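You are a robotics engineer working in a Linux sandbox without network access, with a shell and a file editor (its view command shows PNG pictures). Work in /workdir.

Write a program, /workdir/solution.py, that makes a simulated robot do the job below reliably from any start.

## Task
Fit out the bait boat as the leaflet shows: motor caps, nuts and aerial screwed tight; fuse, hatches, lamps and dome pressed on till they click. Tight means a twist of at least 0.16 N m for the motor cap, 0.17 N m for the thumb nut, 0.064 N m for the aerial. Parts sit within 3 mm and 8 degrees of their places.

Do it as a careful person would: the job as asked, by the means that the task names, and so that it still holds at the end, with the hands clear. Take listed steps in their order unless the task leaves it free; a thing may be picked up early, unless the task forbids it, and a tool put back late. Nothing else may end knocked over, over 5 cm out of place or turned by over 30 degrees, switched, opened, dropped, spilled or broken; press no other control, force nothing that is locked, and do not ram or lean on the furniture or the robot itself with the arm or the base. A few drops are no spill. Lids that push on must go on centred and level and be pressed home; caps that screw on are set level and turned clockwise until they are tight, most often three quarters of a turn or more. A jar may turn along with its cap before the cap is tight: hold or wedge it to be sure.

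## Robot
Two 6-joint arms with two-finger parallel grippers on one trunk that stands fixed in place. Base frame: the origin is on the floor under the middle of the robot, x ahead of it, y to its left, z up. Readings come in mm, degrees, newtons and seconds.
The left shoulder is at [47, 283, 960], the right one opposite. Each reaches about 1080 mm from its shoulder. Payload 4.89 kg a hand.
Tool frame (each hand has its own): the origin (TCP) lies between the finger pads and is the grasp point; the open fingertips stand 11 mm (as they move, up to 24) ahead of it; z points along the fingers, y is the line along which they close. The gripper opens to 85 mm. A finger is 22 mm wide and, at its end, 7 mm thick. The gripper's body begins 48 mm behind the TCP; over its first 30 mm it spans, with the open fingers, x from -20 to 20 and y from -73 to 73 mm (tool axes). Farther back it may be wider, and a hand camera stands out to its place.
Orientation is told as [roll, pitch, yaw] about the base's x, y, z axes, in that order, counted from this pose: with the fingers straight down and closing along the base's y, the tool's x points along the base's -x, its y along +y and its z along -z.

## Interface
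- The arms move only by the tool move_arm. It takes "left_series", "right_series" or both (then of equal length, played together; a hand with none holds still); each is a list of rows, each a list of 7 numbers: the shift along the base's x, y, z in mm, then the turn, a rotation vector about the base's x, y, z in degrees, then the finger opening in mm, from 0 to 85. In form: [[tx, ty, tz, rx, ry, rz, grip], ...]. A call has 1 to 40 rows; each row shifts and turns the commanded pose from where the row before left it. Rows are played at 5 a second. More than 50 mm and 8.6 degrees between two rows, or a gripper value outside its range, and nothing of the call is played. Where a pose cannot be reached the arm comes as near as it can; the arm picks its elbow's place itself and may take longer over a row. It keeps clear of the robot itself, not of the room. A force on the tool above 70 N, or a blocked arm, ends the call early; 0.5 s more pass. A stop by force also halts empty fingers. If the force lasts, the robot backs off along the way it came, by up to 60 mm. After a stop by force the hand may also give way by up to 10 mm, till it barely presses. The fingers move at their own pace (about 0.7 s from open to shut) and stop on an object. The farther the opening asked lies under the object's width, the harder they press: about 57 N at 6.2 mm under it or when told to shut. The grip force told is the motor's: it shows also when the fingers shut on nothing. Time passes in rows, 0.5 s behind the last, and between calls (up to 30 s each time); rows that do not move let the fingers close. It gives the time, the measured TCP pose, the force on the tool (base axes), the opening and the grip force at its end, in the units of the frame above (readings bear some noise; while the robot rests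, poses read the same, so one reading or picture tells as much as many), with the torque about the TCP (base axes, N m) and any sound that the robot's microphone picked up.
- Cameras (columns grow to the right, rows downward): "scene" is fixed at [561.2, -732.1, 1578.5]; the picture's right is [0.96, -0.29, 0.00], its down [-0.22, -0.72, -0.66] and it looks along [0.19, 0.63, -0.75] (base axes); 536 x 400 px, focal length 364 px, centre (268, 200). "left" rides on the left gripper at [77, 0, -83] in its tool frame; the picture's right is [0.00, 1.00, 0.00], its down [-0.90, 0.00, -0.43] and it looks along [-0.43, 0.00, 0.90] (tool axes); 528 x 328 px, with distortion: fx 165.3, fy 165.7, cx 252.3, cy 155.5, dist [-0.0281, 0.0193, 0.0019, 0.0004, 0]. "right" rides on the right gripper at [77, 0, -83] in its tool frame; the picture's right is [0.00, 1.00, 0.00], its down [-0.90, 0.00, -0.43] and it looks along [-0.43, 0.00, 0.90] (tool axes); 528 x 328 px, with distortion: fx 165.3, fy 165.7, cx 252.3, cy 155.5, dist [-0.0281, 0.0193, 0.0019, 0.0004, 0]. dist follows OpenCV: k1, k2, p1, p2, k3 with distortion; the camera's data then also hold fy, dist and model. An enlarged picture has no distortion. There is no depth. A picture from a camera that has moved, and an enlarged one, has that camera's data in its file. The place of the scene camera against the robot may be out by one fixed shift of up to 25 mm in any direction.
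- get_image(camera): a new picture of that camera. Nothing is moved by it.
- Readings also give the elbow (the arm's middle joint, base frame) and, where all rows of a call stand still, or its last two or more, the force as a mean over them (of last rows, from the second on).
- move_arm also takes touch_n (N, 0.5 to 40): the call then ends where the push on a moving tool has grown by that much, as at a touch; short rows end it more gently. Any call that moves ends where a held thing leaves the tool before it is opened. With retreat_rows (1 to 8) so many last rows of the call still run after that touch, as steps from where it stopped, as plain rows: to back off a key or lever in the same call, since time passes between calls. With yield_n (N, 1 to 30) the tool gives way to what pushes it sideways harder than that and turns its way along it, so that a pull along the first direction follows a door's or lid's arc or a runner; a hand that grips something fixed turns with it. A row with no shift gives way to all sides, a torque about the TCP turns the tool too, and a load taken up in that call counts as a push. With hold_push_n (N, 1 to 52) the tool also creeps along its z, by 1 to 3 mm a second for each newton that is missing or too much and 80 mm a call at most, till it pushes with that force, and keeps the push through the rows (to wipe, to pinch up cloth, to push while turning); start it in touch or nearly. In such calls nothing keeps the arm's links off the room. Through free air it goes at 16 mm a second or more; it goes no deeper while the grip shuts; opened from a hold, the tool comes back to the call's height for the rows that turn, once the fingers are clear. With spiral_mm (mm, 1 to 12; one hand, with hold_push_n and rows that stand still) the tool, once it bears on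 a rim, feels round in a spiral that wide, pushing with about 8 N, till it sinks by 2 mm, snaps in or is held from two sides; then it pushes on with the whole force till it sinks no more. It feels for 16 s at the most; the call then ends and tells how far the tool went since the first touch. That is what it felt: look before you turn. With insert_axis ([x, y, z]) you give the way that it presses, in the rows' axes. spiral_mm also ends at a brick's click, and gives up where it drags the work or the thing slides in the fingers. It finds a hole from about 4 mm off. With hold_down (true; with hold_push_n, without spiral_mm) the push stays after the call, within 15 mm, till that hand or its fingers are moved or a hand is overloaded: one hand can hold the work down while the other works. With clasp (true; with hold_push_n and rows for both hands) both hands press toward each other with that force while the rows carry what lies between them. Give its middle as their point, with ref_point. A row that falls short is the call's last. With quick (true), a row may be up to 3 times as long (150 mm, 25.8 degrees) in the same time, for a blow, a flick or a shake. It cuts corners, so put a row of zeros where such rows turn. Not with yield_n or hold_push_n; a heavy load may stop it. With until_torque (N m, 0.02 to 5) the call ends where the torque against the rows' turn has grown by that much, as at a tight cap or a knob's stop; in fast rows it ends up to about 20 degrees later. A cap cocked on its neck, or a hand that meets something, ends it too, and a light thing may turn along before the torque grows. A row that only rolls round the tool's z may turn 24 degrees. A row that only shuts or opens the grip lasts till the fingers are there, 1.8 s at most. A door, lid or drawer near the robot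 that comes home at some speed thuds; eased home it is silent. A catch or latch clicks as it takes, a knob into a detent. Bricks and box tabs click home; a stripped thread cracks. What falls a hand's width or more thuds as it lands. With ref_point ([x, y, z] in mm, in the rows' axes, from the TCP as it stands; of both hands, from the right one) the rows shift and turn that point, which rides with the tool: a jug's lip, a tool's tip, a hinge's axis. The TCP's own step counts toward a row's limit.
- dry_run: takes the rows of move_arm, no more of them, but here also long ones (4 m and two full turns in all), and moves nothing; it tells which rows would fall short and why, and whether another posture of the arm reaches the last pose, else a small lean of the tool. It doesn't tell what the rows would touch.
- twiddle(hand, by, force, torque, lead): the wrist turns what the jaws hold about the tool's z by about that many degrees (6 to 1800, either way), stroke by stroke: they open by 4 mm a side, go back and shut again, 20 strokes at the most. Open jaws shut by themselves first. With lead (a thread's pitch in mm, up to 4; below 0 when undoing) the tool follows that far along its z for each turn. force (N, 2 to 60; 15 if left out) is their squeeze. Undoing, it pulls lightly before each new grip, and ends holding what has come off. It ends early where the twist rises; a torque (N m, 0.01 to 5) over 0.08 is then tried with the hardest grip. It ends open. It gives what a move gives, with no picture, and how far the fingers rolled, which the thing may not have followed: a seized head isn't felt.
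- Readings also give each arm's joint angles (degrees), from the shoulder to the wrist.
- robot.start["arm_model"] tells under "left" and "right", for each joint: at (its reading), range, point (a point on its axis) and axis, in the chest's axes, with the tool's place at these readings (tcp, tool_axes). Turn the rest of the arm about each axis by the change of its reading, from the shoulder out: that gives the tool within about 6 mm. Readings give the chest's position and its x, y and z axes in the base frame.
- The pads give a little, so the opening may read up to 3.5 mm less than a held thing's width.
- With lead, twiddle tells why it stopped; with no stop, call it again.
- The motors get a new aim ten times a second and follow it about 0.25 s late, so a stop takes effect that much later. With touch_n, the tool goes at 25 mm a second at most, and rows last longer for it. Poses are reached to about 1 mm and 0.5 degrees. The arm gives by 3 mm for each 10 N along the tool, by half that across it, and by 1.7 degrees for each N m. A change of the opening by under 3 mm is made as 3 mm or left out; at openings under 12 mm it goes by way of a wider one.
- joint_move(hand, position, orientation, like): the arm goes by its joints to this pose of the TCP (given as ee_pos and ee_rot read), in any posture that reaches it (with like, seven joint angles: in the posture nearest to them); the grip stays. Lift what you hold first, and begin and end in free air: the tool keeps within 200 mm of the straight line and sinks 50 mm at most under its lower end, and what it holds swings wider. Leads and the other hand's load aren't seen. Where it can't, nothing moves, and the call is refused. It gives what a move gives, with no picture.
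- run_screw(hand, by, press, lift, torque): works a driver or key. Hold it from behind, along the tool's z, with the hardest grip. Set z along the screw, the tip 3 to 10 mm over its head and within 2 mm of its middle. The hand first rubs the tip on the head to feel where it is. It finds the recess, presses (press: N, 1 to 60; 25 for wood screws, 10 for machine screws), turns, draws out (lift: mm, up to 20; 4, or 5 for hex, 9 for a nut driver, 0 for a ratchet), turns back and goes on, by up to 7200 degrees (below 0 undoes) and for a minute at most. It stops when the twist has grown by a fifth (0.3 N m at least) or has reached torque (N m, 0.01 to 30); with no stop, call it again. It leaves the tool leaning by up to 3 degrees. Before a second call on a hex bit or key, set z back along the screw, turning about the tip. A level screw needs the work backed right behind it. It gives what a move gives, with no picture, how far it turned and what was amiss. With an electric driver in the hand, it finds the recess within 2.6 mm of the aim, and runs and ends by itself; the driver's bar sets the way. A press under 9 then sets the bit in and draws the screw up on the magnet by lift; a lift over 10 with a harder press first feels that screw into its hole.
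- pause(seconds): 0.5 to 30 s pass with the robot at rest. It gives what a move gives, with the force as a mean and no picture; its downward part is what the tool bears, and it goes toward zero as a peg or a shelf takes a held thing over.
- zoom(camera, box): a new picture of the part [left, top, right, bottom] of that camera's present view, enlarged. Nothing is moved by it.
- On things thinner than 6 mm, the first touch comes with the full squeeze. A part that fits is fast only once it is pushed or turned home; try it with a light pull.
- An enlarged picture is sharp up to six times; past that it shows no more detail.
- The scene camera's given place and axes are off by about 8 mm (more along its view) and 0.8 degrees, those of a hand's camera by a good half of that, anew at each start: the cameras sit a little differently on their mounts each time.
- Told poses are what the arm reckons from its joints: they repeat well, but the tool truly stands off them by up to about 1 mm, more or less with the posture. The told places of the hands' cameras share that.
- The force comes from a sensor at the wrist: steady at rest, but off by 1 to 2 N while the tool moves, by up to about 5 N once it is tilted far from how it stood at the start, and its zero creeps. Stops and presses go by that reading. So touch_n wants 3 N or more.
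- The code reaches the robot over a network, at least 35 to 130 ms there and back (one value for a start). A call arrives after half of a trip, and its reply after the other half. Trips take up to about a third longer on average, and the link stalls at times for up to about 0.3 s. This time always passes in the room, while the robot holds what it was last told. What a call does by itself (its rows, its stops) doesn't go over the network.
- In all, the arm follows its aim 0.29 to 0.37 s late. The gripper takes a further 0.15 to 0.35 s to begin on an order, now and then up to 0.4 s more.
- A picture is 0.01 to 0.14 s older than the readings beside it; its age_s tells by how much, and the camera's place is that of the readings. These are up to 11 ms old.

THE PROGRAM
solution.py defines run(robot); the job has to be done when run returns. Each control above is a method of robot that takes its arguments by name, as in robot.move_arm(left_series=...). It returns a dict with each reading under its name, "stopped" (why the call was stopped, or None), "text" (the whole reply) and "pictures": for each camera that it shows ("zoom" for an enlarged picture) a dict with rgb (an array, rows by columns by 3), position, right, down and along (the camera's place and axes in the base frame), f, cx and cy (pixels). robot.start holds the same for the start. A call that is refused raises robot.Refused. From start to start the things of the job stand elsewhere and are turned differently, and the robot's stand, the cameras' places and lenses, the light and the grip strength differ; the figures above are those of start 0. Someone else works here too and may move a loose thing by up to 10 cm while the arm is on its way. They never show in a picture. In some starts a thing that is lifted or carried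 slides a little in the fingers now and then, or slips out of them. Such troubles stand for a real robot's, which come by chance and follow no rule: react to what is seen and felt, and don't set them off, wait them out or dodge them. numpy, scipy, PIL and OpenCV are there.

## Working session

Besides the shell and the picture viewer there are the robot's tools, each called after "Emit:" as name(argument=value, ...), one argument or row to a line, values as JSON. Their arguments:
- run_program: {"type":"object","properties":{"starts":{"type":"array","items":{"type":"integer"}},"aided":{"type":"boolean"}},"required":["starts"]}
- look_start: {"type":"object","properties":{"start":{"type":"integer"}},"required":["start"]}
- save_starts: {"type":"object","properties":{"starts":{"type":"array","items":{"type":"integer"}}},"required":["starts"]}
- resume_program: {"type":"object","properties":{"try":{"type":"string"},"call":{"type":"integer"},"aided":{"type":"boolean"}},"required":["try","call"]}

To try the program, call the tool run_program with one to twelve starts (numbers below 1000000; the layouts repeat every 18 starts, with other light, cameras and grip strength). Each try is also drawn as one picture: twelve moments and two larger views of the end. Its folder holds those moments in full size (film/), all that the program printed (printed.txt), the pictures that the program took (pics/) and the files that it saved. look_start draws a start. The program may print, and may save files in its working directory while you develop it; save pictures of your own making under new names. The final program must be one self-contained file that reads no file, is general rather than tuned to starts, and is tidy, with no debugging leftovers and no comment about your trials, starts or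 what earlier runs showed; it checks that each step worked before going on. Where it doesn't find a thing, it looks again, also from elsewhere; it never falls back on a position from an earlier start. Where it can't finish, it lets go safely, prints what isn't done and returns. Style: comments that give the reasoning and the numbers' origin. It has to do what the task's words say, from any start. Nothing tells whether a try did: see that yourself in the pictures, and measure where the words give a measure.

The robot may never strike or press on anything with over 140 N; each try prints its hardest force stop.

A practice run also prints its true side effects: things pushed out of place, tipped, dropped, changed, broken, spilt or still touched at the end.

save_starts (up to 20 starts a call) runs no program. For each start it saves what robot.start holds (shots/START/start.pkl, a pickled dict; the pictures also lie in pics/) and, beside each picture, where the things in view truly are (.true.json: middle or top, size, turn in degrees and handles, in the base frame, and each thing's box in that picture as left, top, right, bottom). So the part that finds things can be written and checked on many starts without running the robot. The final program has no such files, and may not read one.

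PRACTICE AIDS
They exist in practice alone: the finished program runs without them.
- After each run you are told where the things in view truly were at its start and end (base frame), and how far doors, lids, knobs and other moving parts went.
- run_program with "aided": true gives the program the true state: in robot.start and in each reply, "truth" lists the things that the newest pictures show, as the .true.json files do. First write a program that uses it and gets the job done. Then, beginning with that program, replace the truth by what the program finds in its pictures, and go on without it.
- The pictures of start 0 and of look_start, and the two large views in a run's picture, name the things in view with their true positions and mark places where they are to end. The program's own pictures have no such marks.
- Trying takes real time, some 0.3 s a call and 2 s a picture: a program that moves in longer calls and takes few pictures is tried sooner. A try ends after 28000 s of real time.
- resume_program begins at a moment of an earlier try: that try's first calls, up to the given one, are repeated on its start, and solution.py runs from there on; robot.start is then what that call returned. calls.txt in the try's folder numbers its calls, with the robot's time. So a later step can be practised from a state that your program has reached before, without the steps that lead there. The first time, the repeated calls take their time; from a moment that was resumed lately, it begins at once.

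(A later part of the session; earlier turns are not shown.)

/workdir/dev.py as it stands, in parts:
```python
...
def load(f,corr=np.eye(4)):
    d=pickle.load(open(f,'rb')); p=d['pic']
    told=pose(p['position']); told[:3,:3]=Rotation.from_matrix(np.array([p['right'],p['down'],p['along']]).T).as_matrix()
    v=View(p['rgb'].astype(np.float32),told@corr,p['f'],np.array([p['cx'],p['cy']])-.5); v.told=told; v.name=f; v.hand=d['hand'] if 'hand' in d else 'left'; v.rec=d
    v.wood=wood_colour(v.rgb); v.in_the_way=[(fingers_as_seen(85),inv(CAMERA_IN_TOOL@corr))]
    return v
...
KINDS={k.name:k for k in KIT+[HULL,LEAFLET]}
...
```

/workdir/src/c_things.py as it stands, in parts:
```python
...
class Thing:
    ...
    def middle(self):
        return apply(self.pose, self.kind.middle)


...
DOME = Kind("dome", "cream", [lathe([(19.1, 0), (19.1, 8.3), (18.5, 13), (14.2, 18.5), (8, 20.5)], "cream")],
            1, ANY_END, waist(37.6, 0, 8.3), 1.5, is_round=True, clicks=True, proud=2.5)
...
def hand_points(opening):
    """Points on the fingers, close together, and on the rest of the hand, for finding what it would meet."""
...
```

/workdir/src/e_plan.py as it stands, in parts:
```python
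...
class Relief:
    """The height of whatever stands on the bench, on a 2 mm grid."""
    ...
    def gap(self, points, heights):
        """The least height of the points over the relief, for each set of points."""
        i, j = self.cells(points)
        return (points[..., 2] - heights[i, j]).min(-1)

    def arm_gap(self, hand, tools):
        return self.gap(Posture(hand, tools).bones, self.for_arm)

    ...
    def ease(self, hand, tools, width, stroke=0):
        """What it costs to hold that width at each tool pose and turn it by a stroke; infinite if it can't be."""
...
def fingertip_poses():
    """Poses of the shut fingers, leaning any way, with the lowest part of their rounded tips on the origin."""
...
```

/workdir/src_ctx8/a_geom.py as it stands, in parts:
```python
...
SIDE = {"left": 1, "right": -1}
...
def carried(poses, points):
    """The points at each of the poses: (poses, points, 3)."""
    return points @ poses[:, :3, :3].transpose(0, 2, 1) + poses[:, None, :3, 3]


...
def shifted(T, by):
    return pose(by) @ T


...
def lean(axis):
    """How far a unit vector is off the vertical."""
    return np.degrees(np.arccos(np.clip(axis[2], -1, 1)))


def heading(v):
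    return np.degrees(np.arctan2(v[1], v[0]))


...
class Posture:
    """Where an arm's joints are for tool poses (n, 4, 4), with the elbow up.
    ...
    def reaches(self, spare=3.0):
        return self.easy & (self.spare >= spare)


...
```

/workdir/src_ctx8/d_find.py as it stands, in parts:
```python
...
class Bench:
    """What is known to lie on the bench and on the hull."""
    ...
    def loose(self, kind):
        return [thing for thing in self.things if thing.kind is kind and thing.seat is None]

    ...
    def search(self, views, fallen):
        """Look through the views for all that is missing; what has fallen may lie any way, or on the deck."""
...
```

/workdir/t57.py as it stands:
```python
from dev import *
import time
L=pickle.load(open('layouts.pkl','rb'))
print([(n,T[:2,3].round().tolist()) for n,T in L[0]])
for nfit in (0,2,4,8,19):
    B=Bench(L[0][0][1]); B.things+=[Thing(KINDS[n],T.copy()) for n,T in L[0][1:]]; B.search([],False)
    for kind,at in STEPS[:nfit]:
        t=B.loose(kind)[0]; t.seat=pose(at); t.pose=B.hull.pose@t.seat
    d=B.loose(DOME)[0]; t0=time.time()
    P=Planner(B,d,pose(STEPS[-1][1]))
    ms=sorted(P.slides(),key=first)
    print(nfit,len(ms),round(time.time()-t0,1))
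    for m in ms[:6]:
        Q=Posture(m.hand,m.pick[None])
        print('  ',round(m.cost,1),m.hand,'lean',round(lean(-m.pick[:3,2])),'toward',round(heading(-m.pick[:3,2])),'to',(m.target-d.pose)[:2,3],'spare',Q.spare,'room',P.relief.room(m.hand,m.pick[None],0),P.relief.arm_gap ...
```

```bash
cd /workdir && cat src/f_hand.py src/a_geom.py
```

```text
# ----------------------------------------------------------------------------------------------
# One arm with its gripper and camera.
# ----------------------------------------------------------------------------------------------
FOCAL, CENTRE, FRAME = 165.0, np.array([252.0, 155.0]), np.array([528, 328])  # of the hand cameras
AHEAD = (102, 0, 402, 186)  # the part of their view that the fingers leave free
AT_PADS = (150, 140, 370, 277)
WIDE = (52, 0, 452, 248)


class Trouble(Exception):
    """A step went wrong; it is begun again from a new look."""


class Impasse(Exception):
    """The job can't go on."""


class Hand:
    def __init__(self, robot, name):
        self.robot, self.name = robot, name
        self.reply = robot.start
        self.aim = self.pose  # the commanded pose, which rows count from
        self.asked = min(self.opening, 85.0)
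        self.mount = np.eye(4)  # from the told pose of the camera to its true one
        self.wood = None
        self.load, self.width = None, None  # the kind in the fingers, and their opening
        self.taken, self.held = None, None  # its pose in the tool's frame as it was taken, and as last seen
        self.clicked = False
        self.park = pose(PARK * (1, SIDE[name], 1)) @ FINGERS_DOWN

    def reading(self, name):
        return np.array(self.reply[f"{self.name}_{name}"], float)

    @property
    def pose(self):
        roll, pitch, yaw = self.reading("ee_rot")
        return pose(self.reading("ee_pos")) @ rz(yaw) @ ry(pitch) @ rx(roll) @ FINGERS_DOWN

    @property
    def opening(self):
        return float(self.reading("grip_width"))

    @property
    def points(self):
        load = [apply(self.held, self.load.skin)] if self.load else []
        return np.vstack([*hand_points(round(self.opening)), *load])

    def height_over(self, tool):
        return self.pose[2, 3] - tool[2, 3]

    def call(self, control, **arguments):
        try:
            return getattr(self.robot, control)(**arguments)
        except self.robot.Refused as refusal:
            raise Trouble(f"{control} was refused ({refusal})") from refusal

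    def act(self, control, **arguments):
        self.reply = reply = self.call(control, **arguments)
        self.remarks = [ln for ln in reply["text"].splitlines() if not ln.startswith(("time", "left_", "right_", "chest", "left joints", "right joints"))]  #D
        dev_clock(reply)  #D
        sounds = " ".join(line for line in reply["text"].splitlines() if line.startswith("heard"))
        if sounds: note("   ", sounds)  #D
        self.clicked |= "snap" in sounds or "click" in sounds

    def check_load(self):
        if self.load and ("left the tool" in (self.reply["stopped"] or "") or self.opening < self.width - 4.5):
            name, self.load = self.load.name, None
            raise Trouble(f"the {name} slipped out of the fingers")

    def play(self, poses, grips=None, **options):
        """Go through these poses.  Returns whether the last one was reached."""
        for k in range(0, len(poses), 40):
            part = list(poses[k:k + 40])
            rows = [[*map(float, B[:3, 3] - A[:3, 3]), *map(float, turn_between(A, B)), float(grip)]
                    for A, B, grip in zip([self.aim] + part, part, grips or [self.asked] * 40)]
            self.act("move_arm", **{self.name + "_series": rows}, **options)
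            cut_short = bool(self.reply["stopped"]) or "out of reach" in self.reply["text"]
            # A stop or a push leaves the commanded pose elsewhere; count from where the tool is.
            astray = np.linalg.norm((self.pose - part[-1])[:3, 3]) > 2
            self.aim = self.pose if cut_short or astray or "hold_push_n" in options else part[-1]
            self.check_load()
            if cut_short:
                return False
        return True

    def line(self, A, B, stride=42.0, swing=8.0):
        """Poses from A to B, about stride mm and swing degrees apart, drawn in where the arm is too short."""
        rolls = Posture(self.name, np.array([A, B])).roll
        turn = abs(rolls[1] - rolls[0]) + np.degrees(np.arccos(min(A[:3, 2] @ B[:3, 2], 1)))
        steps = int(max(np.linalg.norm(B[:3, 3] - A[:3, 3]) / stride, turn / swing)) + 1
        for more in range(60):
            poses = list(drawn_in(self.name, np.array([A, *blend(self.name, A, B, steps + more)])))
            if all(np.linalg.norm(turn_between(P, Q)) < 1.05 * swing and np.linalg.norm((Q - P)[:3, 3]) < stride + 3
                   for P, Q in zip(poses, poses[1:])):
                break
        return poses[1:]

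    def go(self, goal, stride=42.0, **options):
        return self.play(self.line(self.aim, goal, stride), **options)

    def rise(self, by):
        return self.go(shifted(self.aim, by * UP))

    def feel_down(self, goal, start, end, touch):
        """Come down the vertical through the goal, from start to end mm over it, till a touch.

        The arm keeps its small offset from the commanded pose on such a way, so counting from
        the measured pose takes that offset out.  Returns whether it touched.
        """
        self.aim = self.pose
        heights = np.linspace(start, end, int((start - end) / 3.5) + 2)
        down = drawn_in(self.name, np.array([shifted(goal, z * UP) for z in heights[1:]]), spare=2)
        return not self.play([*self.line(self.aim, shifted(goal, start * UP), 5), *down], touch_n=touch)

    def push(self, force, **options):
        """Press straight down with that force.  The arm gives twice as much along the tool as across it,
        so a leaning tool is driven partly along itself."""
        along = self.pose[:3, 2]
        axis = unit(along * -along[2] - UP)
        self.play([self.aim] * 6, hold_push_n=force, insert_axis=list(map(float, axis)), **options)

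    def press_till_click(self, forces):
        """Press harder and harder till there is a click, then ease off gently."""
        for force in forces:
            if not self.clicked:
                self.push(force)
                note("pushed", force, self.pose[:3, 3], self.reading("force"), self.reply["stopped"])  #D
        self.push(2)
        note("eased", self.pose[:3, 3], self.reading("force"))  #D

    @staticmethod
    def rolls(start, by):
        """Rows that only roll round the tool's z, which may be 24 degrees long."""
        steps = int(abs(by) / 23) + 1
        return [start @ rz(by * k / steps) for k in range(1, steps + 1)]

    def rolled_from(self, start):
        return heading((inv(start) @ self.aim)[:3, 0])

    def roll_back(self, start, width, shut):
        """Open by 4 mm a side and roll back to the start.  If asked, shut there with about 25 N and bear
        down with 2 N, so that the thread's first turn catches."""
        angle = self.rolled_from(start)
        way = [self.aim, start @ rz(angle), *self.rolls(start @ rz(angle), -angle)]
        grips = [width + 8] * len(way) + [width - 2] * 2 * shut
        self.asked = grips[-1]
        if not self.play(way + [start, shifted(start, -0.7 * UP)] * shut, grips):
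            raise Trouble("the fingers met something between two strokes")

    def tighten(self, stroke, torque, lead):
        """A slow stroke on what stands between the open fingers.  Returns whether the twist rose to the torque."""
        self.act("twiddle", hand=self.name, by=stroke, force=25, torque=torque, lead=lead)
        self.aim, self.asked = self.pose, min(self.opening, 85.0)
        note("twiddle", self.pose[:3, 3], self.reading("force"), self.reading("torque"), self.remarks)  #D
        return "rose to the torque" in (self.reply["stopped"] or "")

    def grip(self, opening):
        self.asked = float(np.clip(opening, 0, 85))
        self.play([self.aim])

    def box_round(self, points, margin=14):
        """The part of the camera's view that holds these points."""
        seen = apply(inv(self.pose @ CAMERA_IN_TOOL @ self.mount), points)
        pixels = CENTRE + FOCAL * seen[:, :2] / np.maximum(seen[:, 2:], 20)
        size = FRAME * np.clip(((np.ptp(pixels, axis=0) + 2 * margin) / FRAME).max(), 1 / 6, 0.8)
        corner = np.clip((pixels.min(0) + pixels.max(0) - size) / 2, 0, FRAME - size)
        return (*corner, *(corner + size))

    def picture(self, box):
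        reply = self.call("zoom", camera=self.name, box=[int(round(b)) for b in box])
        self.truth = reply.get("truth")  #D
        data = reply["pictures"]["zoom"]
        view = View(data["rgb"].astype(np.float32), None, data["f"], np.array([data["cx"], data["cy"]]) - 0.5)
        view.told = pose(data["position"])
        view.told[:3, :3] = Rotation.from_matrix(np.c_[data["right"], data["down"], data["along"]]).as_matrix()
        view.tool, view.opening = self.pose, round(self.opening, 1)
        wood = wood_colour(view.rgb)
        view.wood = self.wood = self.wood if wood is None else wood
        self.place_camera(view)
        keep(self, view)  #D
        return view

    def place_camera(self, view):
        view.camera = view.told @ self.mount
        tool = inv(view.camera) @ view.tool
        view.in_the_way = [(fingers_as_seen(view.opening), tool)]
        if self.load:
            view.in_the_way.append((self.load.solids, tool @ self.held))
"""Fits out the bait boat in the order of its leaflet.

The hand cameras survey the bench, and each part is found by its colour and its outline.  For each step a
grip is planned on a relief of the bench; a part that lies the wrong way or hemmed in is first set down
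better.  The part is measured in the fingers against the hull, lowered by touch, and then pressed till it
clicks or screwed till the twist rises.  Whatever goes wrong is met with a new look and a new plan.
"""
import collections
import contextlib
import copy
import functools
import itertools

import cv2
import numpy as np
from scipy.spatial import ConvexHull
from scipy.spatial.transform import Rotation

# ----------------------------------------------------------------------------------------------
# Poses and arm geometry.  A pose is a 4 x 4 matrix; lengths are mm, angles degrees.
# ----------------------------------------------------------------------------------------------
UP = np.array([0.0, 0.0, 1.0])
SIDE = {"left": 1, "right": -1}
PARK = np.array([420.0, 480.0, 1120.0])  # where the left hand waits; mirrored for the right


def pose(at=(0, 0, 0), turn=(0, 0, 0)):
    """The pose with this origin and this rotation vector."""
    T = np.eye(4)
    T[:3, :3] = cv2.Rodrigues(np.radians(np.asarray(turn, float)))[0]
    T[:3, 3] = at
    return T


def rx(a):
    return pose(turn=(a, 0, 0))


def ry(a):
    return pose(turn=(0, a, 0))


def rz(a):
    return pose(turn=(0, 0, a))


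def inv(T):
    out = np.eye(4)
    out[:3, :3] = T[:3, :3].T
    out[:3, 3] = -T[:3, :3].T @ T[:3, 3]
    return out


def apply(T, points):
    return np.asarray(points, float) @ T[:3, :3].T + T[:3, 3]


def carried(poses, points):
    """The points at each of the poses: (poses, points, 3)."""
    return points @ poses[:, :3, :3].transpose(0, 2, 1) + poses[:, None, :3, 3]


def first(items):
    return items[0]


def shifted(T, by):
    return pose(by) @ T


def unit(v):
    return np.asarray(v, float) / np.linalg.norm(v)


def turn_between(A, B):
    """The rotation vector, in base axes, that takes A's axes to B's."""
    return np.degrees(Rotation.from_matrix(B[:3, :3] @ A[:3, :3].T).as_rotvec())


def lean(axis):
    """How far a unit vector is off the vertical."""
    return np.degrees(np.arccos(np.clip(axis[2], -1, 1)))


def heading(v):
    return np.degrees(np.arctan2(v[1], v[0]))


FINGERS_DOWN = ry(180)  # the tool's axes at roll = pitch = yaw = 0


def fingertip(opening):
    """How far the fingertips stand ahead of the TCP: they swing on links 57 mm long."""
    return np.sqrt(57 ** 2 - (opening / 2 - 5.6) ** 2) - 32.0


class Posture:
    """Where an arm's joints are for tool poses (n, 4, 4), with the elbow up.

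    The lengths are those of the arm model: a vertical first axis at (60, +-420, 960), links of
    425 and 392.2, then offsets of 133.3 sideways, 99.7 across the wrist and 242 to the TCP.
    """

    def __init__(self, hand, tools):
        side = SIDE[hand]
        foot = np.array([60, 420 * side, 960])
        along = tools[:, :3, 2]
        wrist = tools[:, :3, 3] - 242 * along - foot
        radius = np.maximum(np.hypot(wrist[:, 0], wrist[:, 1]), 134)
        swing = np.arctan2(wrist[:, 1], wrist[:, 0]) + side * np.arcsin(133.3 / radius)
        self.outward = np.c_[np.cos(swing), np.sin(swing), 0 * swing]
        sideways = np.cross(UP, self.outward)
        across = np.cross(along, sideways)
        bend = np.maximum(np.linalg.norm(across, axis=1), 1e-6)
        across = across / bend[:, None]
        forearm_end = wrist - 99.7 * across + side * 133.3 * sideways
        stretch = np.linalg.norm(forearm_end, axis=1)
        self.spare = 425 + 392.2 - stretch
        x = tools[:, :3, 0]
        self.roll = np.degrees(np.arctan2(-(x * np.cross(across, along)).sum(1), -(x * across).sum(1)))
        to_foot = -forearm_end / stretch[:, None]
        cos = np.clip((392.2 ** 2 + stretch ** 2 - 425 ** 2) / (2 * 392.2 * stretch), -1, 1)[:, None]
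        to_elbow = cos * to_foot + np.sqrt(1 - cos ** 2) * np.cross(sideways, to_foot)
        # Points along the links' axes; each housing of the wrist juts 20 mm past its joint.
        self.bones = foot + np.stack([*(wrist + d * along for d in (40, -20)), *(wrist - d * across for d in (60, 120)),
                                      *(forearm_end + side * d * sideways for d in (-88, -34, 20)),
                                      *(forearm_end + d * to_elbow for d in range(50, 301, 50))], 1)
        x, y, _ = (foot + wrist).T
        apart = np.hypot(np.maximum(x - PARK[0], 0), np.maximum(side * y + PARK[1], 0))
        # Not folded against the trunk, not near the wrist's singular pose, not at the roll's stop (175),
        # and clear of the waiting arm, which the robot keeps 130 mm from the wrist.
        self.easy = (stretch > 250) & (x > 230) & (bend > 0.4) & (np.abs(self.roll) < 170) & (apart > 180)

    def reaches(self, spare=3.0):
        return self.easy & (self.spare >= spare)


def blend(hand, A, B, steps):
    """Poses from A to B: the TCP goes straight and the wrist rolls evenly, never past its stop."""
    t = np.arange(1, steps + 1)[:, None] / steps
    z = A[:3, 2] * (1 - t) + B[:3, 2] * t
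    z /= np.linalg.norm(z, axis=1)[:, None]
    y = np.cross(z, [-1, 0, 0])
    y /= np.linalg.norm(y, axis=1)[:, None]
    poses = np.tile(np.eye(4), (steps, 1, 1))
    poses[:, :3] = np.stack([np.cross(y, z), y, z, A[:3, 3] * (1 - t) + B[:3, 3] * t], 2)
    first, last = Posture(hand, np.array([A, B])).roll
    missing = first + (last - first) * t[:, 0] - Posture(hand, poses).roll
    return poses @ np.array([rz(-a) for a in missing])


def drawn_in(hand, poses, spare=4.0):
    """The poses, each shifted level toward the shoulder as far as the arm's length demands."""
    poses = poses.copy()
    for _ in range(4):
        posture = Posture(hand, poses)
        poses[:, :3, 3] -= posture.outward * np.maximum(spare - posture.spare, 0)[:, None]
    return poses
```

```bash
cd /workdir && cat ed.py dev.py && python3 t57.py 2>&1 | tail -30
```

```text
def sub(f,a,b):
    f='/workdir/src/'+f+'.py' if '/' not in f and '.' not in f else f
    s=open(f).read(); assert s.count(a)==1,(f,a,s.count(a)); open(f,'w').write(s.replace(a,b))
def between(f,a,b,new):
    f='/workdir/src/'+f+'.py' if '/' not in f and '.' not in f else f
    s=open(f).read(); assert s.count(a)==1,(f,a,s.count(a)); i=s.index(a); j=s.index(b,i) if b else len(s); open(f,'w').write(s[:i]+new+s[j:])
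import pickle,glob,sys,os
from PIL import Image
def note(*a): print(*a)
for _f in sorted(glob.glob('/workdir/src/*.py')): exec(compile(open(_f).read(),_f,'exec'))
np.set_printoptions(precision=2,suppress=True,linewidth=170)
def load(f,corr=np.eye(4)):
    d=pickle.load(open(f,'rb')); p=d['pic']
    told=pose(p['position']); told[:3,:3]=Rotation.from_matrix(np.array([p['right'],p['down'],p['along']]).T).as_matrix()
    v=View(p['rgb'].astype(np.float32),told@corr,p['f'],np.array([p['cx'],p['cy']])-.5); v.told=told; v.name=f; v.hand=d['hand'] if 'hand' in d else 'left'; v.rec=d
    v.wood=wood_colour(v.rgb); v.in_the_way=[(fingers_as_seen(85),inv(CAMERA_IN_TOOL@corr))]
    return v
def draw(items,scale=2,img=None,col=(255,0,255)):
    view=items[0][0]
    im=cv2.resize(view.rgb.astype(np.uint8),None,fx=scale,fy=scale,interpolation=cv2.INTER_CUBIC) if img is None else img
    for view,solids,T,screens in items:
        P,N=outline(view,solids,T,screens,spacing=5/scale*1.5)
        for u in (view.pixels(apply(T,P))+.5)*scale-.5:
            x,y=int(round(u[0])),int(round(u[1])); im[y:y+1+(scale>1),x:x+1+(scale>1)]=col
    return im
def sheet(ims,out,cols=2):
    h=max(i.shape[0] for i in ims);w=max(i.shape[1] for i in ims)
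    M=np.zeros((h*((len(ims)+cols-1)//cols),w*cols,3),np.uint8)
    for k,i in enumerate(ims): M[k//cols*h:k//cols*h+i.shape[0],k%cols*w:k%cols*w+i.shape[1]]=i
    Image.fromarray(M).save(out)

def outline_idx(view,solids,T,screens=(),spacing=4.):
    L=[outline(view,[s],T,[(solids,T),*screens],spacing) for s in solids]
    P,N,o=np.vstack([l[0] for l in L]),np.vstack([l[1] for l in L]),np.concatenate([np.full(len(l[0]),i) for i,l in enumerate(L)])
    # express each point as a blend of two vertices of its solid
    idx=[]
    for i in np.unique(o):
        s=solids[i]; uv=view.pixels(apply(T,s.points)); ring=cv2.convexHull(uv.astype(np.float32),returnPoints=False)[:,0]
        A=s.points[ring];B=s.points[np.roll(ring,-1)];D=B-A
        q=P[o==i][:,None]-A; t=np.clip((q*D).sum(2)/np.maximum((D*D).sum(1),1e-12),0,1)
        k=np.linalg.norm(q-t[...,None]*D,axis=2).argmin(1)
        idx.append((i,ring[k],np.roll(ring,-1)[k],t[np.arange(len(k)),k][:,None]))
    return P,N,o,idx
def fit_shape(make,d0,scene,x0,spread,reaches=(6,4,3,2,2),dspread=3.):
    """make(d)->dict of solids lists; scene(x,models)->items with (view,key,T,screens)"""
    keys=list(d0); d=np.array([d0[k] for k in keys],float); dd0=d.copy(); x=np.array(x0,float); x0=x.copy(); spread=np.array(spread,float)
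    for reach in reaches:
        M=make(dict(zip(keys,d))); Ms=[make(dict(zip(keys,d+0.01*e))) for e in np.eye(len(d))]
        base=scene(x,M); nud=[scene(x+.01*e,M) for e in np.eye(len(x))]
        J=[];G=[];W=[]
        for i,(v,key,T,scr) in enumerate(base):
            P,N,o,idx=outline_idx(v,M[key],T,scr)
            if len(P)==0: continue
            px=v.pixels(apply(T,P)); g,w=nearest_edges(v,px,N,reach)
            cols=[]
            for m in Ms:
                Q=np.vstack([m[key][j].points[a]*(1-t)+m[key][j].points[b]*t for j,a,b,t in idx])
                cols.append(((v.pixels(apply(T,Q))-px)*N).sum(1)/.01)
            for n in nud: cols.append(((v.pixels(apply(n[i][2],P))-px)*N).sum(1)/.01)
            J.append(np.array(cols).T);G.append(g);W.append(w)
        J,G,W=map(np.concatenate,(J,G,W)); sp=np.r_[np.full(len(d),dspread),spread]; st=np.zeros(len(sp))
        for width in np.geomspace(1.2*reach,max(.3*reach,.8),6):
            w=W/(1+((G-J@st)/width)**2)**2/4
            A=(J.T*w)@J+np.diag(sp**-2.); st=np.linalg.solve(A,(J.T*w)@G-(np.r_[d-dd0,x-x0])/sp**2)
        d+=st[:len(d)];x+=st[len(d):]; sg=np.sqrt(np.diag(np.linalg.inv(A)))
    print('share',np.mean(W*(np.abs(G-J@st)<1.5)),'med',np.median(np.abs(G-J@st)))
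    print(', '.join(f'{k}={a:.2f}({s:.2f})' for k,a,s in zip(keys,d,sg)))
    return dict(zip(keys,d)),x
KINDS={k.name:k for k in KIT+[HULL,LEAFLET]}
def rec(run,n):
    d=pickle.load(open(f'/workdir/runs/{run}/v{n:03d}.pkl','rb'))
    rgb=cv2.imdecode(np.frombuffer(d['png'],np.uint8),1)[...,::-1].astype(np.float32)
    v=View(np.ascontiguousarray(rgb),d['told']@d['mount'],d['f'],d['centre']); v.told,v.tool,v.opening,v.wood,v.d=d['told'],d['tool'],d['opening'],d['wood'],d
    tool=inv(v.camera)@v.tool; v.in_the_way=[(fingers_as_seen(v.opening),tool)]
    if d['load']: v.in_the_way.append((KINDS[d['load']].solids,tool@d['held']))
    B=Bench(d['things'][0][1]); B.level=d['level']; B.extent=d['extent']; v.carried=None
    for name,T,seat,c in d['things'][1:]:
        t=Thing(KINDS[name],T); t.seat=seat; B.things.append(t)
        if c: v.carried=t
    v.bench=B
    return v
def overlay(v,scale=1):
    S=v.in_the_way+[(t.kind.solids,inv(v.camera)@t.pose) for t in v.bench.things if t is not v.carried and t.kind is not LEAFLET]
    return draw([(v,s,T,S) for s,T in S if s is not v.in_the_way[0][0]],scale)
def gamma(v,g=.7):
    v.rgb=(255*(v.rgb/255)**g).astype(np.float32); return v
[('hull', [815.0, 24.0]), ('leaflet', [1057.0, -86.0]), ('handle', [643.0, 102.0]), ('battery hatch', [976.0, 375.0]), ('battery hatch', [872.0, -345.0]), ('hopper', [638.0, -118.0]), ('battery', [797.0, 479.0]), ('battery', [773.0, 342.0]), ('block', [678.0, -362.0]), ('aerial', [676.0, -386.0]), ('bow hatch', [896.0, -486.0]), ('motor cap', [697.0, 461.0]), ('motor cap', [625.0, 376.0]), ('dome', [983.0, 0.0]), ('motor', [647.0, 286.0]), ('motor', [873.0, 338.0]), ('receiver', [795.0, -441.0]), ('fuse', [592.0, -241.0]), ('white lamp', [635.0, -319.0]), ('green lamp', [609.0, -455.0]), ('red lamp',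 [995.0, -181.0]), ('thumb nut', [695.0, -17.0]), ('thumb nut', [667.0, -208.0])]
0 1 1.7
   11.8 right lean 32 toward -120 to [  26.05 -147.72] spare [8.9] room [3.33] [41.94]
2 1 1.2
   11.8 right lean 32 toward -120 to [  26.05 -147.72] spare [8.9] room [3.33] [41.94]
4 1 1.2
   11.8 right lean 32 toward -120 to [  26.05 -147.72] spare [8.9] room [3.33] [41.94]
8 0 1.2
19 0 1.5
```

```bash
cd /workdir && cat src/c_things.py && W=200 ./lg.sh 018_start72 | grep -n -E "WAY|touch down|bearing|slid|TROUBLE" | head -40
```

```text
# ----------------------------------------------------------------------------------------------
# The kit.  Sizes were measured by laying these outlines over close pictures.  A part's frame has
# z up when it is fitted; the hull's lies on the deck over the hopper well, x to the bow, y to port.
# ----------------------------------------------------------------------------------------------
UPRIGHT, ON_END, ON_SIDE, UPSIDE_DOWN = np.eye(4), ry(90), rx(90), rx(180)
ANY_FACE = (UPRIGHT, ON_SIDE, ON_END, UPSIDE_DOWN)
ANY_END = (UPRIGHT, ON_END, UPSIDE_DOWN)


class Kind:
    """A kind of thing.

    rests:   the ways in which it can lie on a level top, the way it is laid out first
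    pinches: (axis, middle, size) of each box whose faces across that axis the pads can take
    floor:   the lowest level, in its frame, that the pads may reach when it is fitted
    clicks, tight: whether it is pressed on, or the twist (N m) to which it is screwed
    proud:   how far over its home it rests before that; lead: its thread's pitch
    """

    def __init__(self, name, colour, solids, count=1, rests=(UPRIGHT,), pinches=(), floor=0.0,
                 is_round=False, clicks=False, tight=None, proud=0.0, lead=0.0):
        self.name, self.colour, self.solids, self.count = name, colour, solids, count
        self.rests, self.pinches, self.floor = rests, pinches, floor
        self.is_round, self.clicks, self.tight, self.proud, self.lead = is_round, clicks, tight, proud, lead
        self.points = np.vstack([solid.points for solid in solids])
        self.size = np.ptp(self.points, axis=0)
        self.middle = self.points.min(0) + self.size / 2
        self.top = np.array([self.size[0] / 2 if solids[0].hollow else 0, 0, self.points[:, 2].max()])  # to press on
        self.skin = skin(solids, max(6.0, self.size.max() / 25))
        self.spins = np.array([rz(a) for a in range(0, 360, 15 if is_round else 180)])  # all look alike

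    def resting(self, rest, at, level, turn=0.0):
        """Its pose when it lies in that way on that level, with its middle over the point at."""
        T = rz(turn) @ rest
        return shifted(T, [*(at[:2] - apply(T, self.middle)[:2]), level - apply(T, self.points)[:, 2].min()])

    def turns(self, rest):
        """The turns about the vertical that look different when it lies in that way."""
        upright = abs(rest[2, 2]) > 0.9
        if upright and self.is_round:
            return [0]
        step = np.clip(700 / self.size.max(), 4, 18)  # its ends move by 6 mm
        return np.arange(0, 180 if upright else 360, step)


class Thing:
    def __init__(self, kind, where):
        self.kind, self.pose = kind, where
        self.seat = None  # its pose on the hull, once it is there
        self.fast = False  # whether it has clicked there, or is screwed tight
        self.turned = 0.0  # how far it has been screwed since it was set on

    @property
    def middle(self):
        return apply(self.pose, self.kind.middle)


def flats(size, axes):
    return [("xyz".index(axis), (0, 0, size[2] / 2), size) for axis in axes]


def waist(diameter, low, high):
    """A cylinder touches the pads along a line; a strip of 6 mm stands for it."""
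    return [(1, (0, 0, (low + high) / 2), (6, diameter, high - low))]


def ring(outer, inner, z, colour, ground, at=(0, 0)):
    return [lathe([(outer, z)], colour, at), lathe([(inner, z + 0.01)], ground, at)]


def lid(length, width, height, colour, rounding):
    """A rounded box with the crease round its top, which is easily taken for the outline if left out."""
    inset = 0.29 * rounding
    return [block(length, width, 0, height, colour, rounding=rounding),
            block(length - 2 * inset, width - 2 * inset, height - inset, height - inset, colour)]


def moved(T, solid):
    return Solid(apply(T, solid.points), solid.colour, solid.outline)


def lamp(colour):
    solids = [lathe([(10.7, 0), (10.7, 11.3)], "black"),
              lathe([(10.8, 11.3), (10.4, 22.4), (8, 26.5), (4.2, 28.1), (0.5, 28.8)], colour)]
    return Kind(colour + " lamp", colour, solids, 1, (ON_END, UPRIGHT), waist(21.3, 0, 22), 2.5,
                is_round=True, clicks=True, proud=1.5)


def handle_end(side):
    return [block(56, 24, 0, 8, "black", at=(86 * side, 0)), lathe([(3.6, 8.01)], None, (102 * side, 0)),
            lathe([(4.7, 8), (4.7, 53)], "black", (65 * side, 0)),
            Solid([(side * (x + dx), y, z + dz) for x, z in ((65, 52), (40, 66)) for y in (-4, 4)
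                   for dx, dz in ((3, 3.6), (-3, -3.6))], "black", outline=False)]


MOTOR = Kind("motor", "yellow",
             [lathe([(14, 0), (14, 14)]), lathe([(14, 14), (14, 40)], "yellow"),
              lathe([(14, 40), (14, 49)], outline=False), lathe([(14, 49), (14, 54), (13, 55)], "black"),
              lathe([(4, 55.1)], "brass")],
             2, ANY_END, waist(28, 0, 54), 43, is_round=True)
CAP = Kind("motor cap", "black",
           [lathe([(22.85, 0), (23, 3), (23, 23.2), (21.1, 29)], "black"), lathe([(21.1, 29.01)], "black")],
           2, ANY_END, waist(45.3, 0, 27), 8, is_round=True, tight=0.16, proud=4, lead=2.5)
BATTERY = Kind("battery", "blue", [block(85, 34, 0, 52, "blue", rounding=2.8), block(60, 18, 52.1, 52.1, "white")],
               2, ANY_FACE, flats((85, 34, 52), "yz"), 39)
HATCH = Kind("battery hatch", "black", lid(106.2, 54.3, 25, "black", 2.4),
             2, ANY_FACE, flats((106, 54, 25), "yz"), 5, clicks=True, proud=1.3)
FUSE = Kind("fuse", "orange", [block(8.9, 28.2, 0, 19.5, "orange", rounding=0.4),
                               *(block(1, 8, -12, 0, at=(0, y)) for y in (-6.8, 6.8))],
            1, (ON_END, ON_SIDE, UPSIDE_DOWN), flats((9, 29, 19.5), "xy"), 4, clicks=True, proud=3.2)
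RECEIVER = Kind("receiver", "grey",
                [Solid([*block(26, 33.6, 2.5, 32, rounding=0.7).points, *block(21.4, 29, 0, 0).points], "grey")],
                1, ANY_FACE, flats((26, 34, 32), "xyz"), 19)
BOW_HATCH = Kind("bow hatch", "olive", lid(72.1, 56, 26, "olive", 2.3),
                 1, ANY_FACE, flats((72, 56, 26), "xyz"), 5, clicks=True, proud=2)
HOPPER = Kind("hopper", "grey",
              [Solid([*block(96, 51.4, 50, 56, rounding=2).points, *block(92, 47, 0, 6, rounding=2).points],
                     "grey", hollow=True), block(92, 49, 56.1, 56.1)],
              1, ANY_FACE, flats((96, 51.4, 56), "yz"), 38)
HANDLE = Kind("handle", "black", [*handle_end(1), *handle_end(-1),
                                  moved(pose((0, 0, 66), (0, 90, 0)), lathe([(9, -40), (9, 40)], "black"))],
              1, (UPRIGHT, rx(87)), [(1, (0, 0, 66), (80, 18, 6))], 54)
NUT = Kind("thumb nut", "brass", [lathe([(12.1, 0), (12, 11)], "brass"), lathe([(3.8, 11.01)])],
           2, (UPRIGHT, ON_END), waist(24.4, 0, 11), 2.5, is_round=True, tight=0.17, proud=5.7, lead=1)
LAMPS = {colour: lamp(colour) for colour in ("white", "green", "red")}
AERIAL = Kind("aerial", "black",
              [lathe([(8.3, 0), (8.3, 13)], "brass"), lathe([(8.9, 13), (8.8, 25), (4.3, 29)], "black"),
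               lathe([(4.3, 29), (3.4, 112)], "black"), lathe([(4.3, 112), (4.3, 121)], "black")],
              1, (UPRIGHT, ry(92.5)), waist(7.8, 30, 112), 50, is_round=True, tight=0.064, proud=3, lead=1)
DOME = Kind("dome", "cream", [lathe([(19.1, 0), (19.1, 8.3), (18.5, 13), (14.2, 18.5), (8, 20.5)], "cream")],
            1, ANY_END, waist(37.6, 0, 8.3), 1.5, is_round=True, clicks=True, proud=2.5)
BLOCK = Kind("block", "pine", [block(90, 50, 0, 16, "pine", rounding=0.5)])
# Large things first: once found, they can't be taken for smaller ones of the same colour.
KIT = [HANDLE, HATCH, HOPPER, BATTERY, BLOCK, AERIAL, BOW_HATCH, CAP, DOME, MOTOR, RECEIVER, FUSE,
       *LAMPS.values(), NUT]

DECK_HEIGHT = 92.0
DECK_EDGE = [(x, y * side) for side in (1, -1) for x, y in
             [(-190, 95), (-187, 102), (-180, 105), (125, 105), (175, 85.7), (215, 51.8), (241, 7)]]
LAMP_POSTS = {"white": (-168, 0), "green": (100, -74), "red": (100, 74)}


def hull_body():
    body = [(x * wide, y * wide ** 2, z) for x, y in DECK_EDGE for wide, z in ((1, -0.1), (1.006, -40), (0.95, -85))]
    shaft = lathe([(13.4, 0), (13.4, 21)], outline=False)
    return [Solid(body, "olive", outline=False), Solid([(x, y, 0) for x, y in DECK_EDGE], "olive"),
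            *(moved(pose((-185, y, -58), (0, -90, 0)), shaft) for y in (-50, 50))]


def deck_fittings():
    solids = [block(98, 54, 0.01, 0.01), block(27.5, 35.6, 0.01, 0.01, at=(152.1, 0)),  # wells: hopper, receiver
              block(65, 49, 0, 3.9, at=(165, 0), hollow=True),  # the bow hatch's coaming
              lathe([(8.9, 0), (8.9, 6.8), (8, 7.8)], "black", (-165, -74)),  # posts: dome, aerial
              lathe([(2.8, 0), (2.8, 8.6), (2, 9.6)], "brass", (-168, 74))]
    for colour, at in LAMP_POSTS.items():
        solids += ring(14.6, 11.3, 0.01, colour, "olive", at) + [lathe([(6, 0), (6, 8.2), (4.8, 9.7)], None, at)]
    for side in (1, -1):
        solids += [lathe([(10.65, 0), (10.65, 11), (10, 12)], "black", (102 * side, 0)),  # the handle's boss and stud
                   lathe([(2.9, 12), (2.9, 30.5), (1.9, 32)], None, (102 * side, 0)),
                   lathe([(18.55, 0), (18.55, 8.1), (17.5, 9.1)], "black", (-110, 66 * side)),  # a motor's neck
                   block(99, 47, 0, 3.8, "black", (0, 73 * side)),  # a battery's coaming
                   block(4.4, 32, 0.01, 0.01, "orange", (184 + 3.9 * side, 0))]  # the fuse's holder
    return solids


DECK_FITTINGS = deck_fittings()
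HULL = Kind("hull", "olive", hull_body() + DECK_FITTINGS)
# The leaflet is an A3 sheet on a stand that leans back by 30 degrees; its origin is under its front edge.
LEAFLET = Kind("leaflet", "white",
               [Solid([(x, y, z) for y in (-212, 212) for x, z in ((0, 0), (151, 262))], "white"),
                Solid([(x, y, z) for y in (-214, 214) for x, z in ((1, 0), (152, 262), (240, 0))], outline=False)])

# The leaflet's steps in their order: each part and where its origin ends, in the hull's frame.
STEPS = [(MOTOR, (-110, 66, -30.5)), (MOTOR, (-110, -66, -30.5)), (CAP, (-110, 66, 0.3)), (CAP, (-110, -66, 0.3)),
         (BATTERY, (0, 73, -32)), (BATTERY, (0, -73, -32)), (HATCH, (0, 73, 0)), (HATCH, (0, -73, 0)),
         (FUSE, (184, 0, 1.5)), (RECEIVER, (152.1, 0, -12)), (BOW_HATCH, (165, 0, 0)), (HOPPER, (0, 0, -34)),
         (HANDLE, (0, 0, 12)), (NUT, (-102, 0, 19.7)), (NUT, (102, 0, 19.7)),
         *((LAMPS[colour], (*at, 0)) for colour, at in LAMP_POSTS.items()),
         (AERIAL, (-168, 74, 0)), (DOME, (-165, -74, 0))]


# ----------------------------------------------------------------------------------------------
# The gripper, in the tool's frame.
# ----------------------------------------------------------------------------------------------
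CAMERA_IN_TOOL = pose((77, 0, -84)) @ ry(-25.45) @ rz(90)  # as told; the true mount is measured


@functools.lru_cache(None)
def fingers_as_seen(opening):
    """The pads as they look, a little shorter and rounder than they feel, and what is behind them."""
    tip, inner, r = fingertip(opening) - 1.65, opening / 2, 4.86
    edge = [(s * (10.94 - r + r * np.cos(a)), tip - r + r * np.sin(a))
            for s in (-1, 1) for a in np.radians([0, 22, 45, 68, 90])] + [(-10.94, tip - 37.4), (10.94, tip - 37.4)]
    solids = []
    for s in (-1, 1):
        solids += [Solid([(x, s * (inner + y), z) for x, z in edge for y in (0, 6.6)]),
                   Solid([(10.95, s * (inner + y), tip - z) for y in (1.5, 6.6) for z in (r, 37.4)]),
                   block(18, 7, tip - 42, tip - 5, at=(0, s * (inner + 10)), outline=False)]
    return solids + links(opening)


def links(opening):
    """The knuckles and the links from them to the palm."""
    tip, inner = fingertip(opening), opening / 2
    inside = [(13, -77), (6, -70), (inner + 3, tip - 42), (inner + 15, tip - 42)]
    outside = [(inner + 10, tip - 41), (inner + 32, tip - 41), (inner + 32, tip - 55), (69, -64), (69, -90), (30, -90)]
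    return [Solid([(x, s * y, z) for x in (-half, half) for y, z in shape], outline=False)
            for s in (-1, 1) for half, shape in ((19.5, inside), (14.5, outside))]


@functools.lru_cache(None)
def hand_points(opening):
    """Points on the fingers, close together, and on the rest of the hand, for finding what it would meet."""
    tip, inner = fingertip(opening), opening / 2
    fingers = [solid for s in (-1, 1) for solid in (block(22, 7, tip - 38, tip, at=(0, s * (inner + 3.5))),
                                                    block(18, 7, tip - 42, tip - 5, at=(0, s * (inner + 10))))]
    rest = [block(40, 70, -95, -63), lathe([(38, -92), (40, -170)], sides=16),
            block(35, 26, -116, -83, at=(81.5, 0)), block(40, 26, -130, -110, at=(50, 0)),  # camera and bracket
            block(22, 26, -120, -83, at=(-44, 0))]
    close, coarse = skin(fingers + links(opening), 7), skin(rest + links(opening), 11)
    return close[close[:, 2] > tip - 52], coarse[coarse[:, 2] < tip - 56]
6: 64.7 WAY OUT dome left 10.2 slide [982.62 -0.63 751.7 ] [982.62 239.37 741.45] 
8: 111.0 touch down left [-0.08 -0.45 -4.65] 28 [0.7 2.2 -0.3] 
9: 111.0 TROUBLE motor the fingertips didn't come onto its top 
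10: 113.5 WAY OUT dome right 11.0 slide [980.9 -0.62 751.7 ] [1006.94 -148.35 741.45] 
12: 141.1 touch down right [-0.03 0.26 -3.98] 32 [0. -0.8 0.9] 
13: 141.1 TROUBLE motor the fingertips didn't come onto its top 
14: 143.4 WAY OUT dome left 14.1 slide [982.19 1.47 751.7 ] [982.19 241.47 741.45] 
16: 170.6 touch down left [-0.03 -0.49 -4.85] 28 [0.5 2.3 -0.2] 
17: 170.6 TROUBLE motor the fingertips didn't come onto its top 
29: 222.2 touch down left [-0.6 0.34 -4.98] 32 [0.4 2.8 -0.6] 
30: 222.2 TROUBLE dome the fingertips didn't come onto its top 
33: 250.2 touch down right [0.01 -0.31 -3.55] 28 [-0.6 -0.7 1.2] 
34: 250.2 TROUBLE dome the fingertips didn't come onto its top 
37: 278.8 touch down left [-0.38 0.52 -4.25] 24 [0.4 1.9 -0.6] 
38: 278.8 TROUBLE dome the fingertips didn't come onto its top 
41: 293.4 touch down left [0.02 0.44 -5.08] 32 [0.4 3.2 -0.8] 
42: 293.4 TROUBLE dome the fingertips didn't come onto its top 
45: 321.7 touch down right [-0.61 -0.2 -4.37] 40 [-0.1 -0.6 0.9] 
46: 321.7 TROUBLE dome the fingertips didn't come onto its top 
49: 336.6 touch down right [-0.22 -0.2 -3.75] 28 [-0.7 -1. 1.4] 
50: 336.6 TROUBLE dome the fingertips didn't come onto its top 
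53: 365.3 touch down left [-0.75 -0.63 -4.05] 24 [0.5 1.5 -1.1] 
54: 365.3 TROUBLE dome the fingertips didn't come onto its top 
57: 394.1 touch down right [0.13 0.22 -2.48] 24 [-0.9 -0.9 1.4] 
58: 395.1 bearing [976.6 4.9 785.9] [-1.2 -1. 3.8] 
59: 400.6 slid [1016.3 -110. 785.7] [-1.7 0.8 4.7] None 
72: 458.9 touch down right [0.1 1.03 -3.15] 8 [-0.2 -0.5 1.6] 
```

```bash
cd /workdir && cat > t59.py <<'EOF'
from dev import *
import time
L=pickle.load(open('layouts.pkl','rb'))
B=Bench(L[0][0][1]); B.things+=[Thing(KINDS[n],T.copy()) for n,T in L[0][1:]]; B.search([],False)
d=B.loose(DOME)[0]
relief=Relief(B,but=d,snug=True)
for up in (0,2,4,6):
    tools=shifted(fingertip_poses(),(*d.middle[:2],B.level+20.5-2.5+up))
    for hand in SIDE:
        P=Posture(hand,tools); r=P.reaches(6)
        f,rest=hand_points(0); f5,rest5=hand_points(5)
        gf=relief.gap(carried(tools,f),relief.near)-.4; gr=relief.gap(carried(tools,rest),relief.mid)-2; ga=relief.arm_gap(hand,tools)-3
        e=relief.ease(hand,tools,0)
        print(up,hand,'reach',r.sum(),'fing',(r&(gf>=0)).sum(),'rest',(r&(gr>=0)).sum(),'arm',(r&(ga>=0)).sum(),'all',np.isfinite(e).sum())
        for k in np.argsort(e)[:3]:
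            if np.isfinite(e[k]): print('     ',round(e[k],1),round(lean(-tools[k,:3,2])),round(heading(-tools[k,:3,2])),round(heading(tools[k,:3,0])),P.spare[k].round(),gf[k].round(1),gr[k].round(1),ga[k].round(1))
EOF
python3 t59.py
```

```text
0 left reach 648 fing 648 rest 0 arm 368 all 0
0 right reach 643 fing 643 rest 1 arm 413 all 1
      4.8 32 -120 -17 9.0 14.6 3.3 38.9
2 left reach 648 fing 648 rest 2 arm 372 all 2
      4.1 28 135 18 12.0 16.3 1.3 28.2
      4.7 32 120 17 9.0 16.6 1.4 19.5
2 right reach 643 fing 643 rest 4 arm 413 all 4
      4.1 28 -135 -18 11.0 16.3 1.3 34.7
      4.2 28 -135 -4 12.0 16.1 1.1 34.9
      4.8 32 -120 -17 9.0 16.6 5.3 40.9
4 left reach 648 fing 648 rest 2 arm 383 all 2
      4.1 28 135 18 12.0 18.3 3.3 30.2
      4.7 32 120 17 9.0 18.6 3.4 21.5
4 right reach 643 fing 643 rest 8 arm 449 all 8
      3.9 28 -150 -3 18.0 17.8 0.1 31.5
      4.0 32 -135 -19 24.0 18.3 1.7 32.9
      4.1 32 -120 -17 9.0 18.6 7.3 42.9
6 left reach 648 fing 648 rest 5 arm 428 all 5
      3.8 28 150 19 18.0 20.1 1.2 33.1
      4.1 28 135 18 12.0 20.3 5.3 32.2
      4.2 28 135 4 12.0 20.1 1.2 32.5
6 right reach 644 fing 644 rest 11 arm 460 all 11
      3.8 28 -150 -19 18.0 20.1 1.2 33.6
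      3.9 28 -150 -3 18.0 19.8 2.1 33.5
      4.0 32 -135 -19 24.0 20.3 3.7 34.9
```

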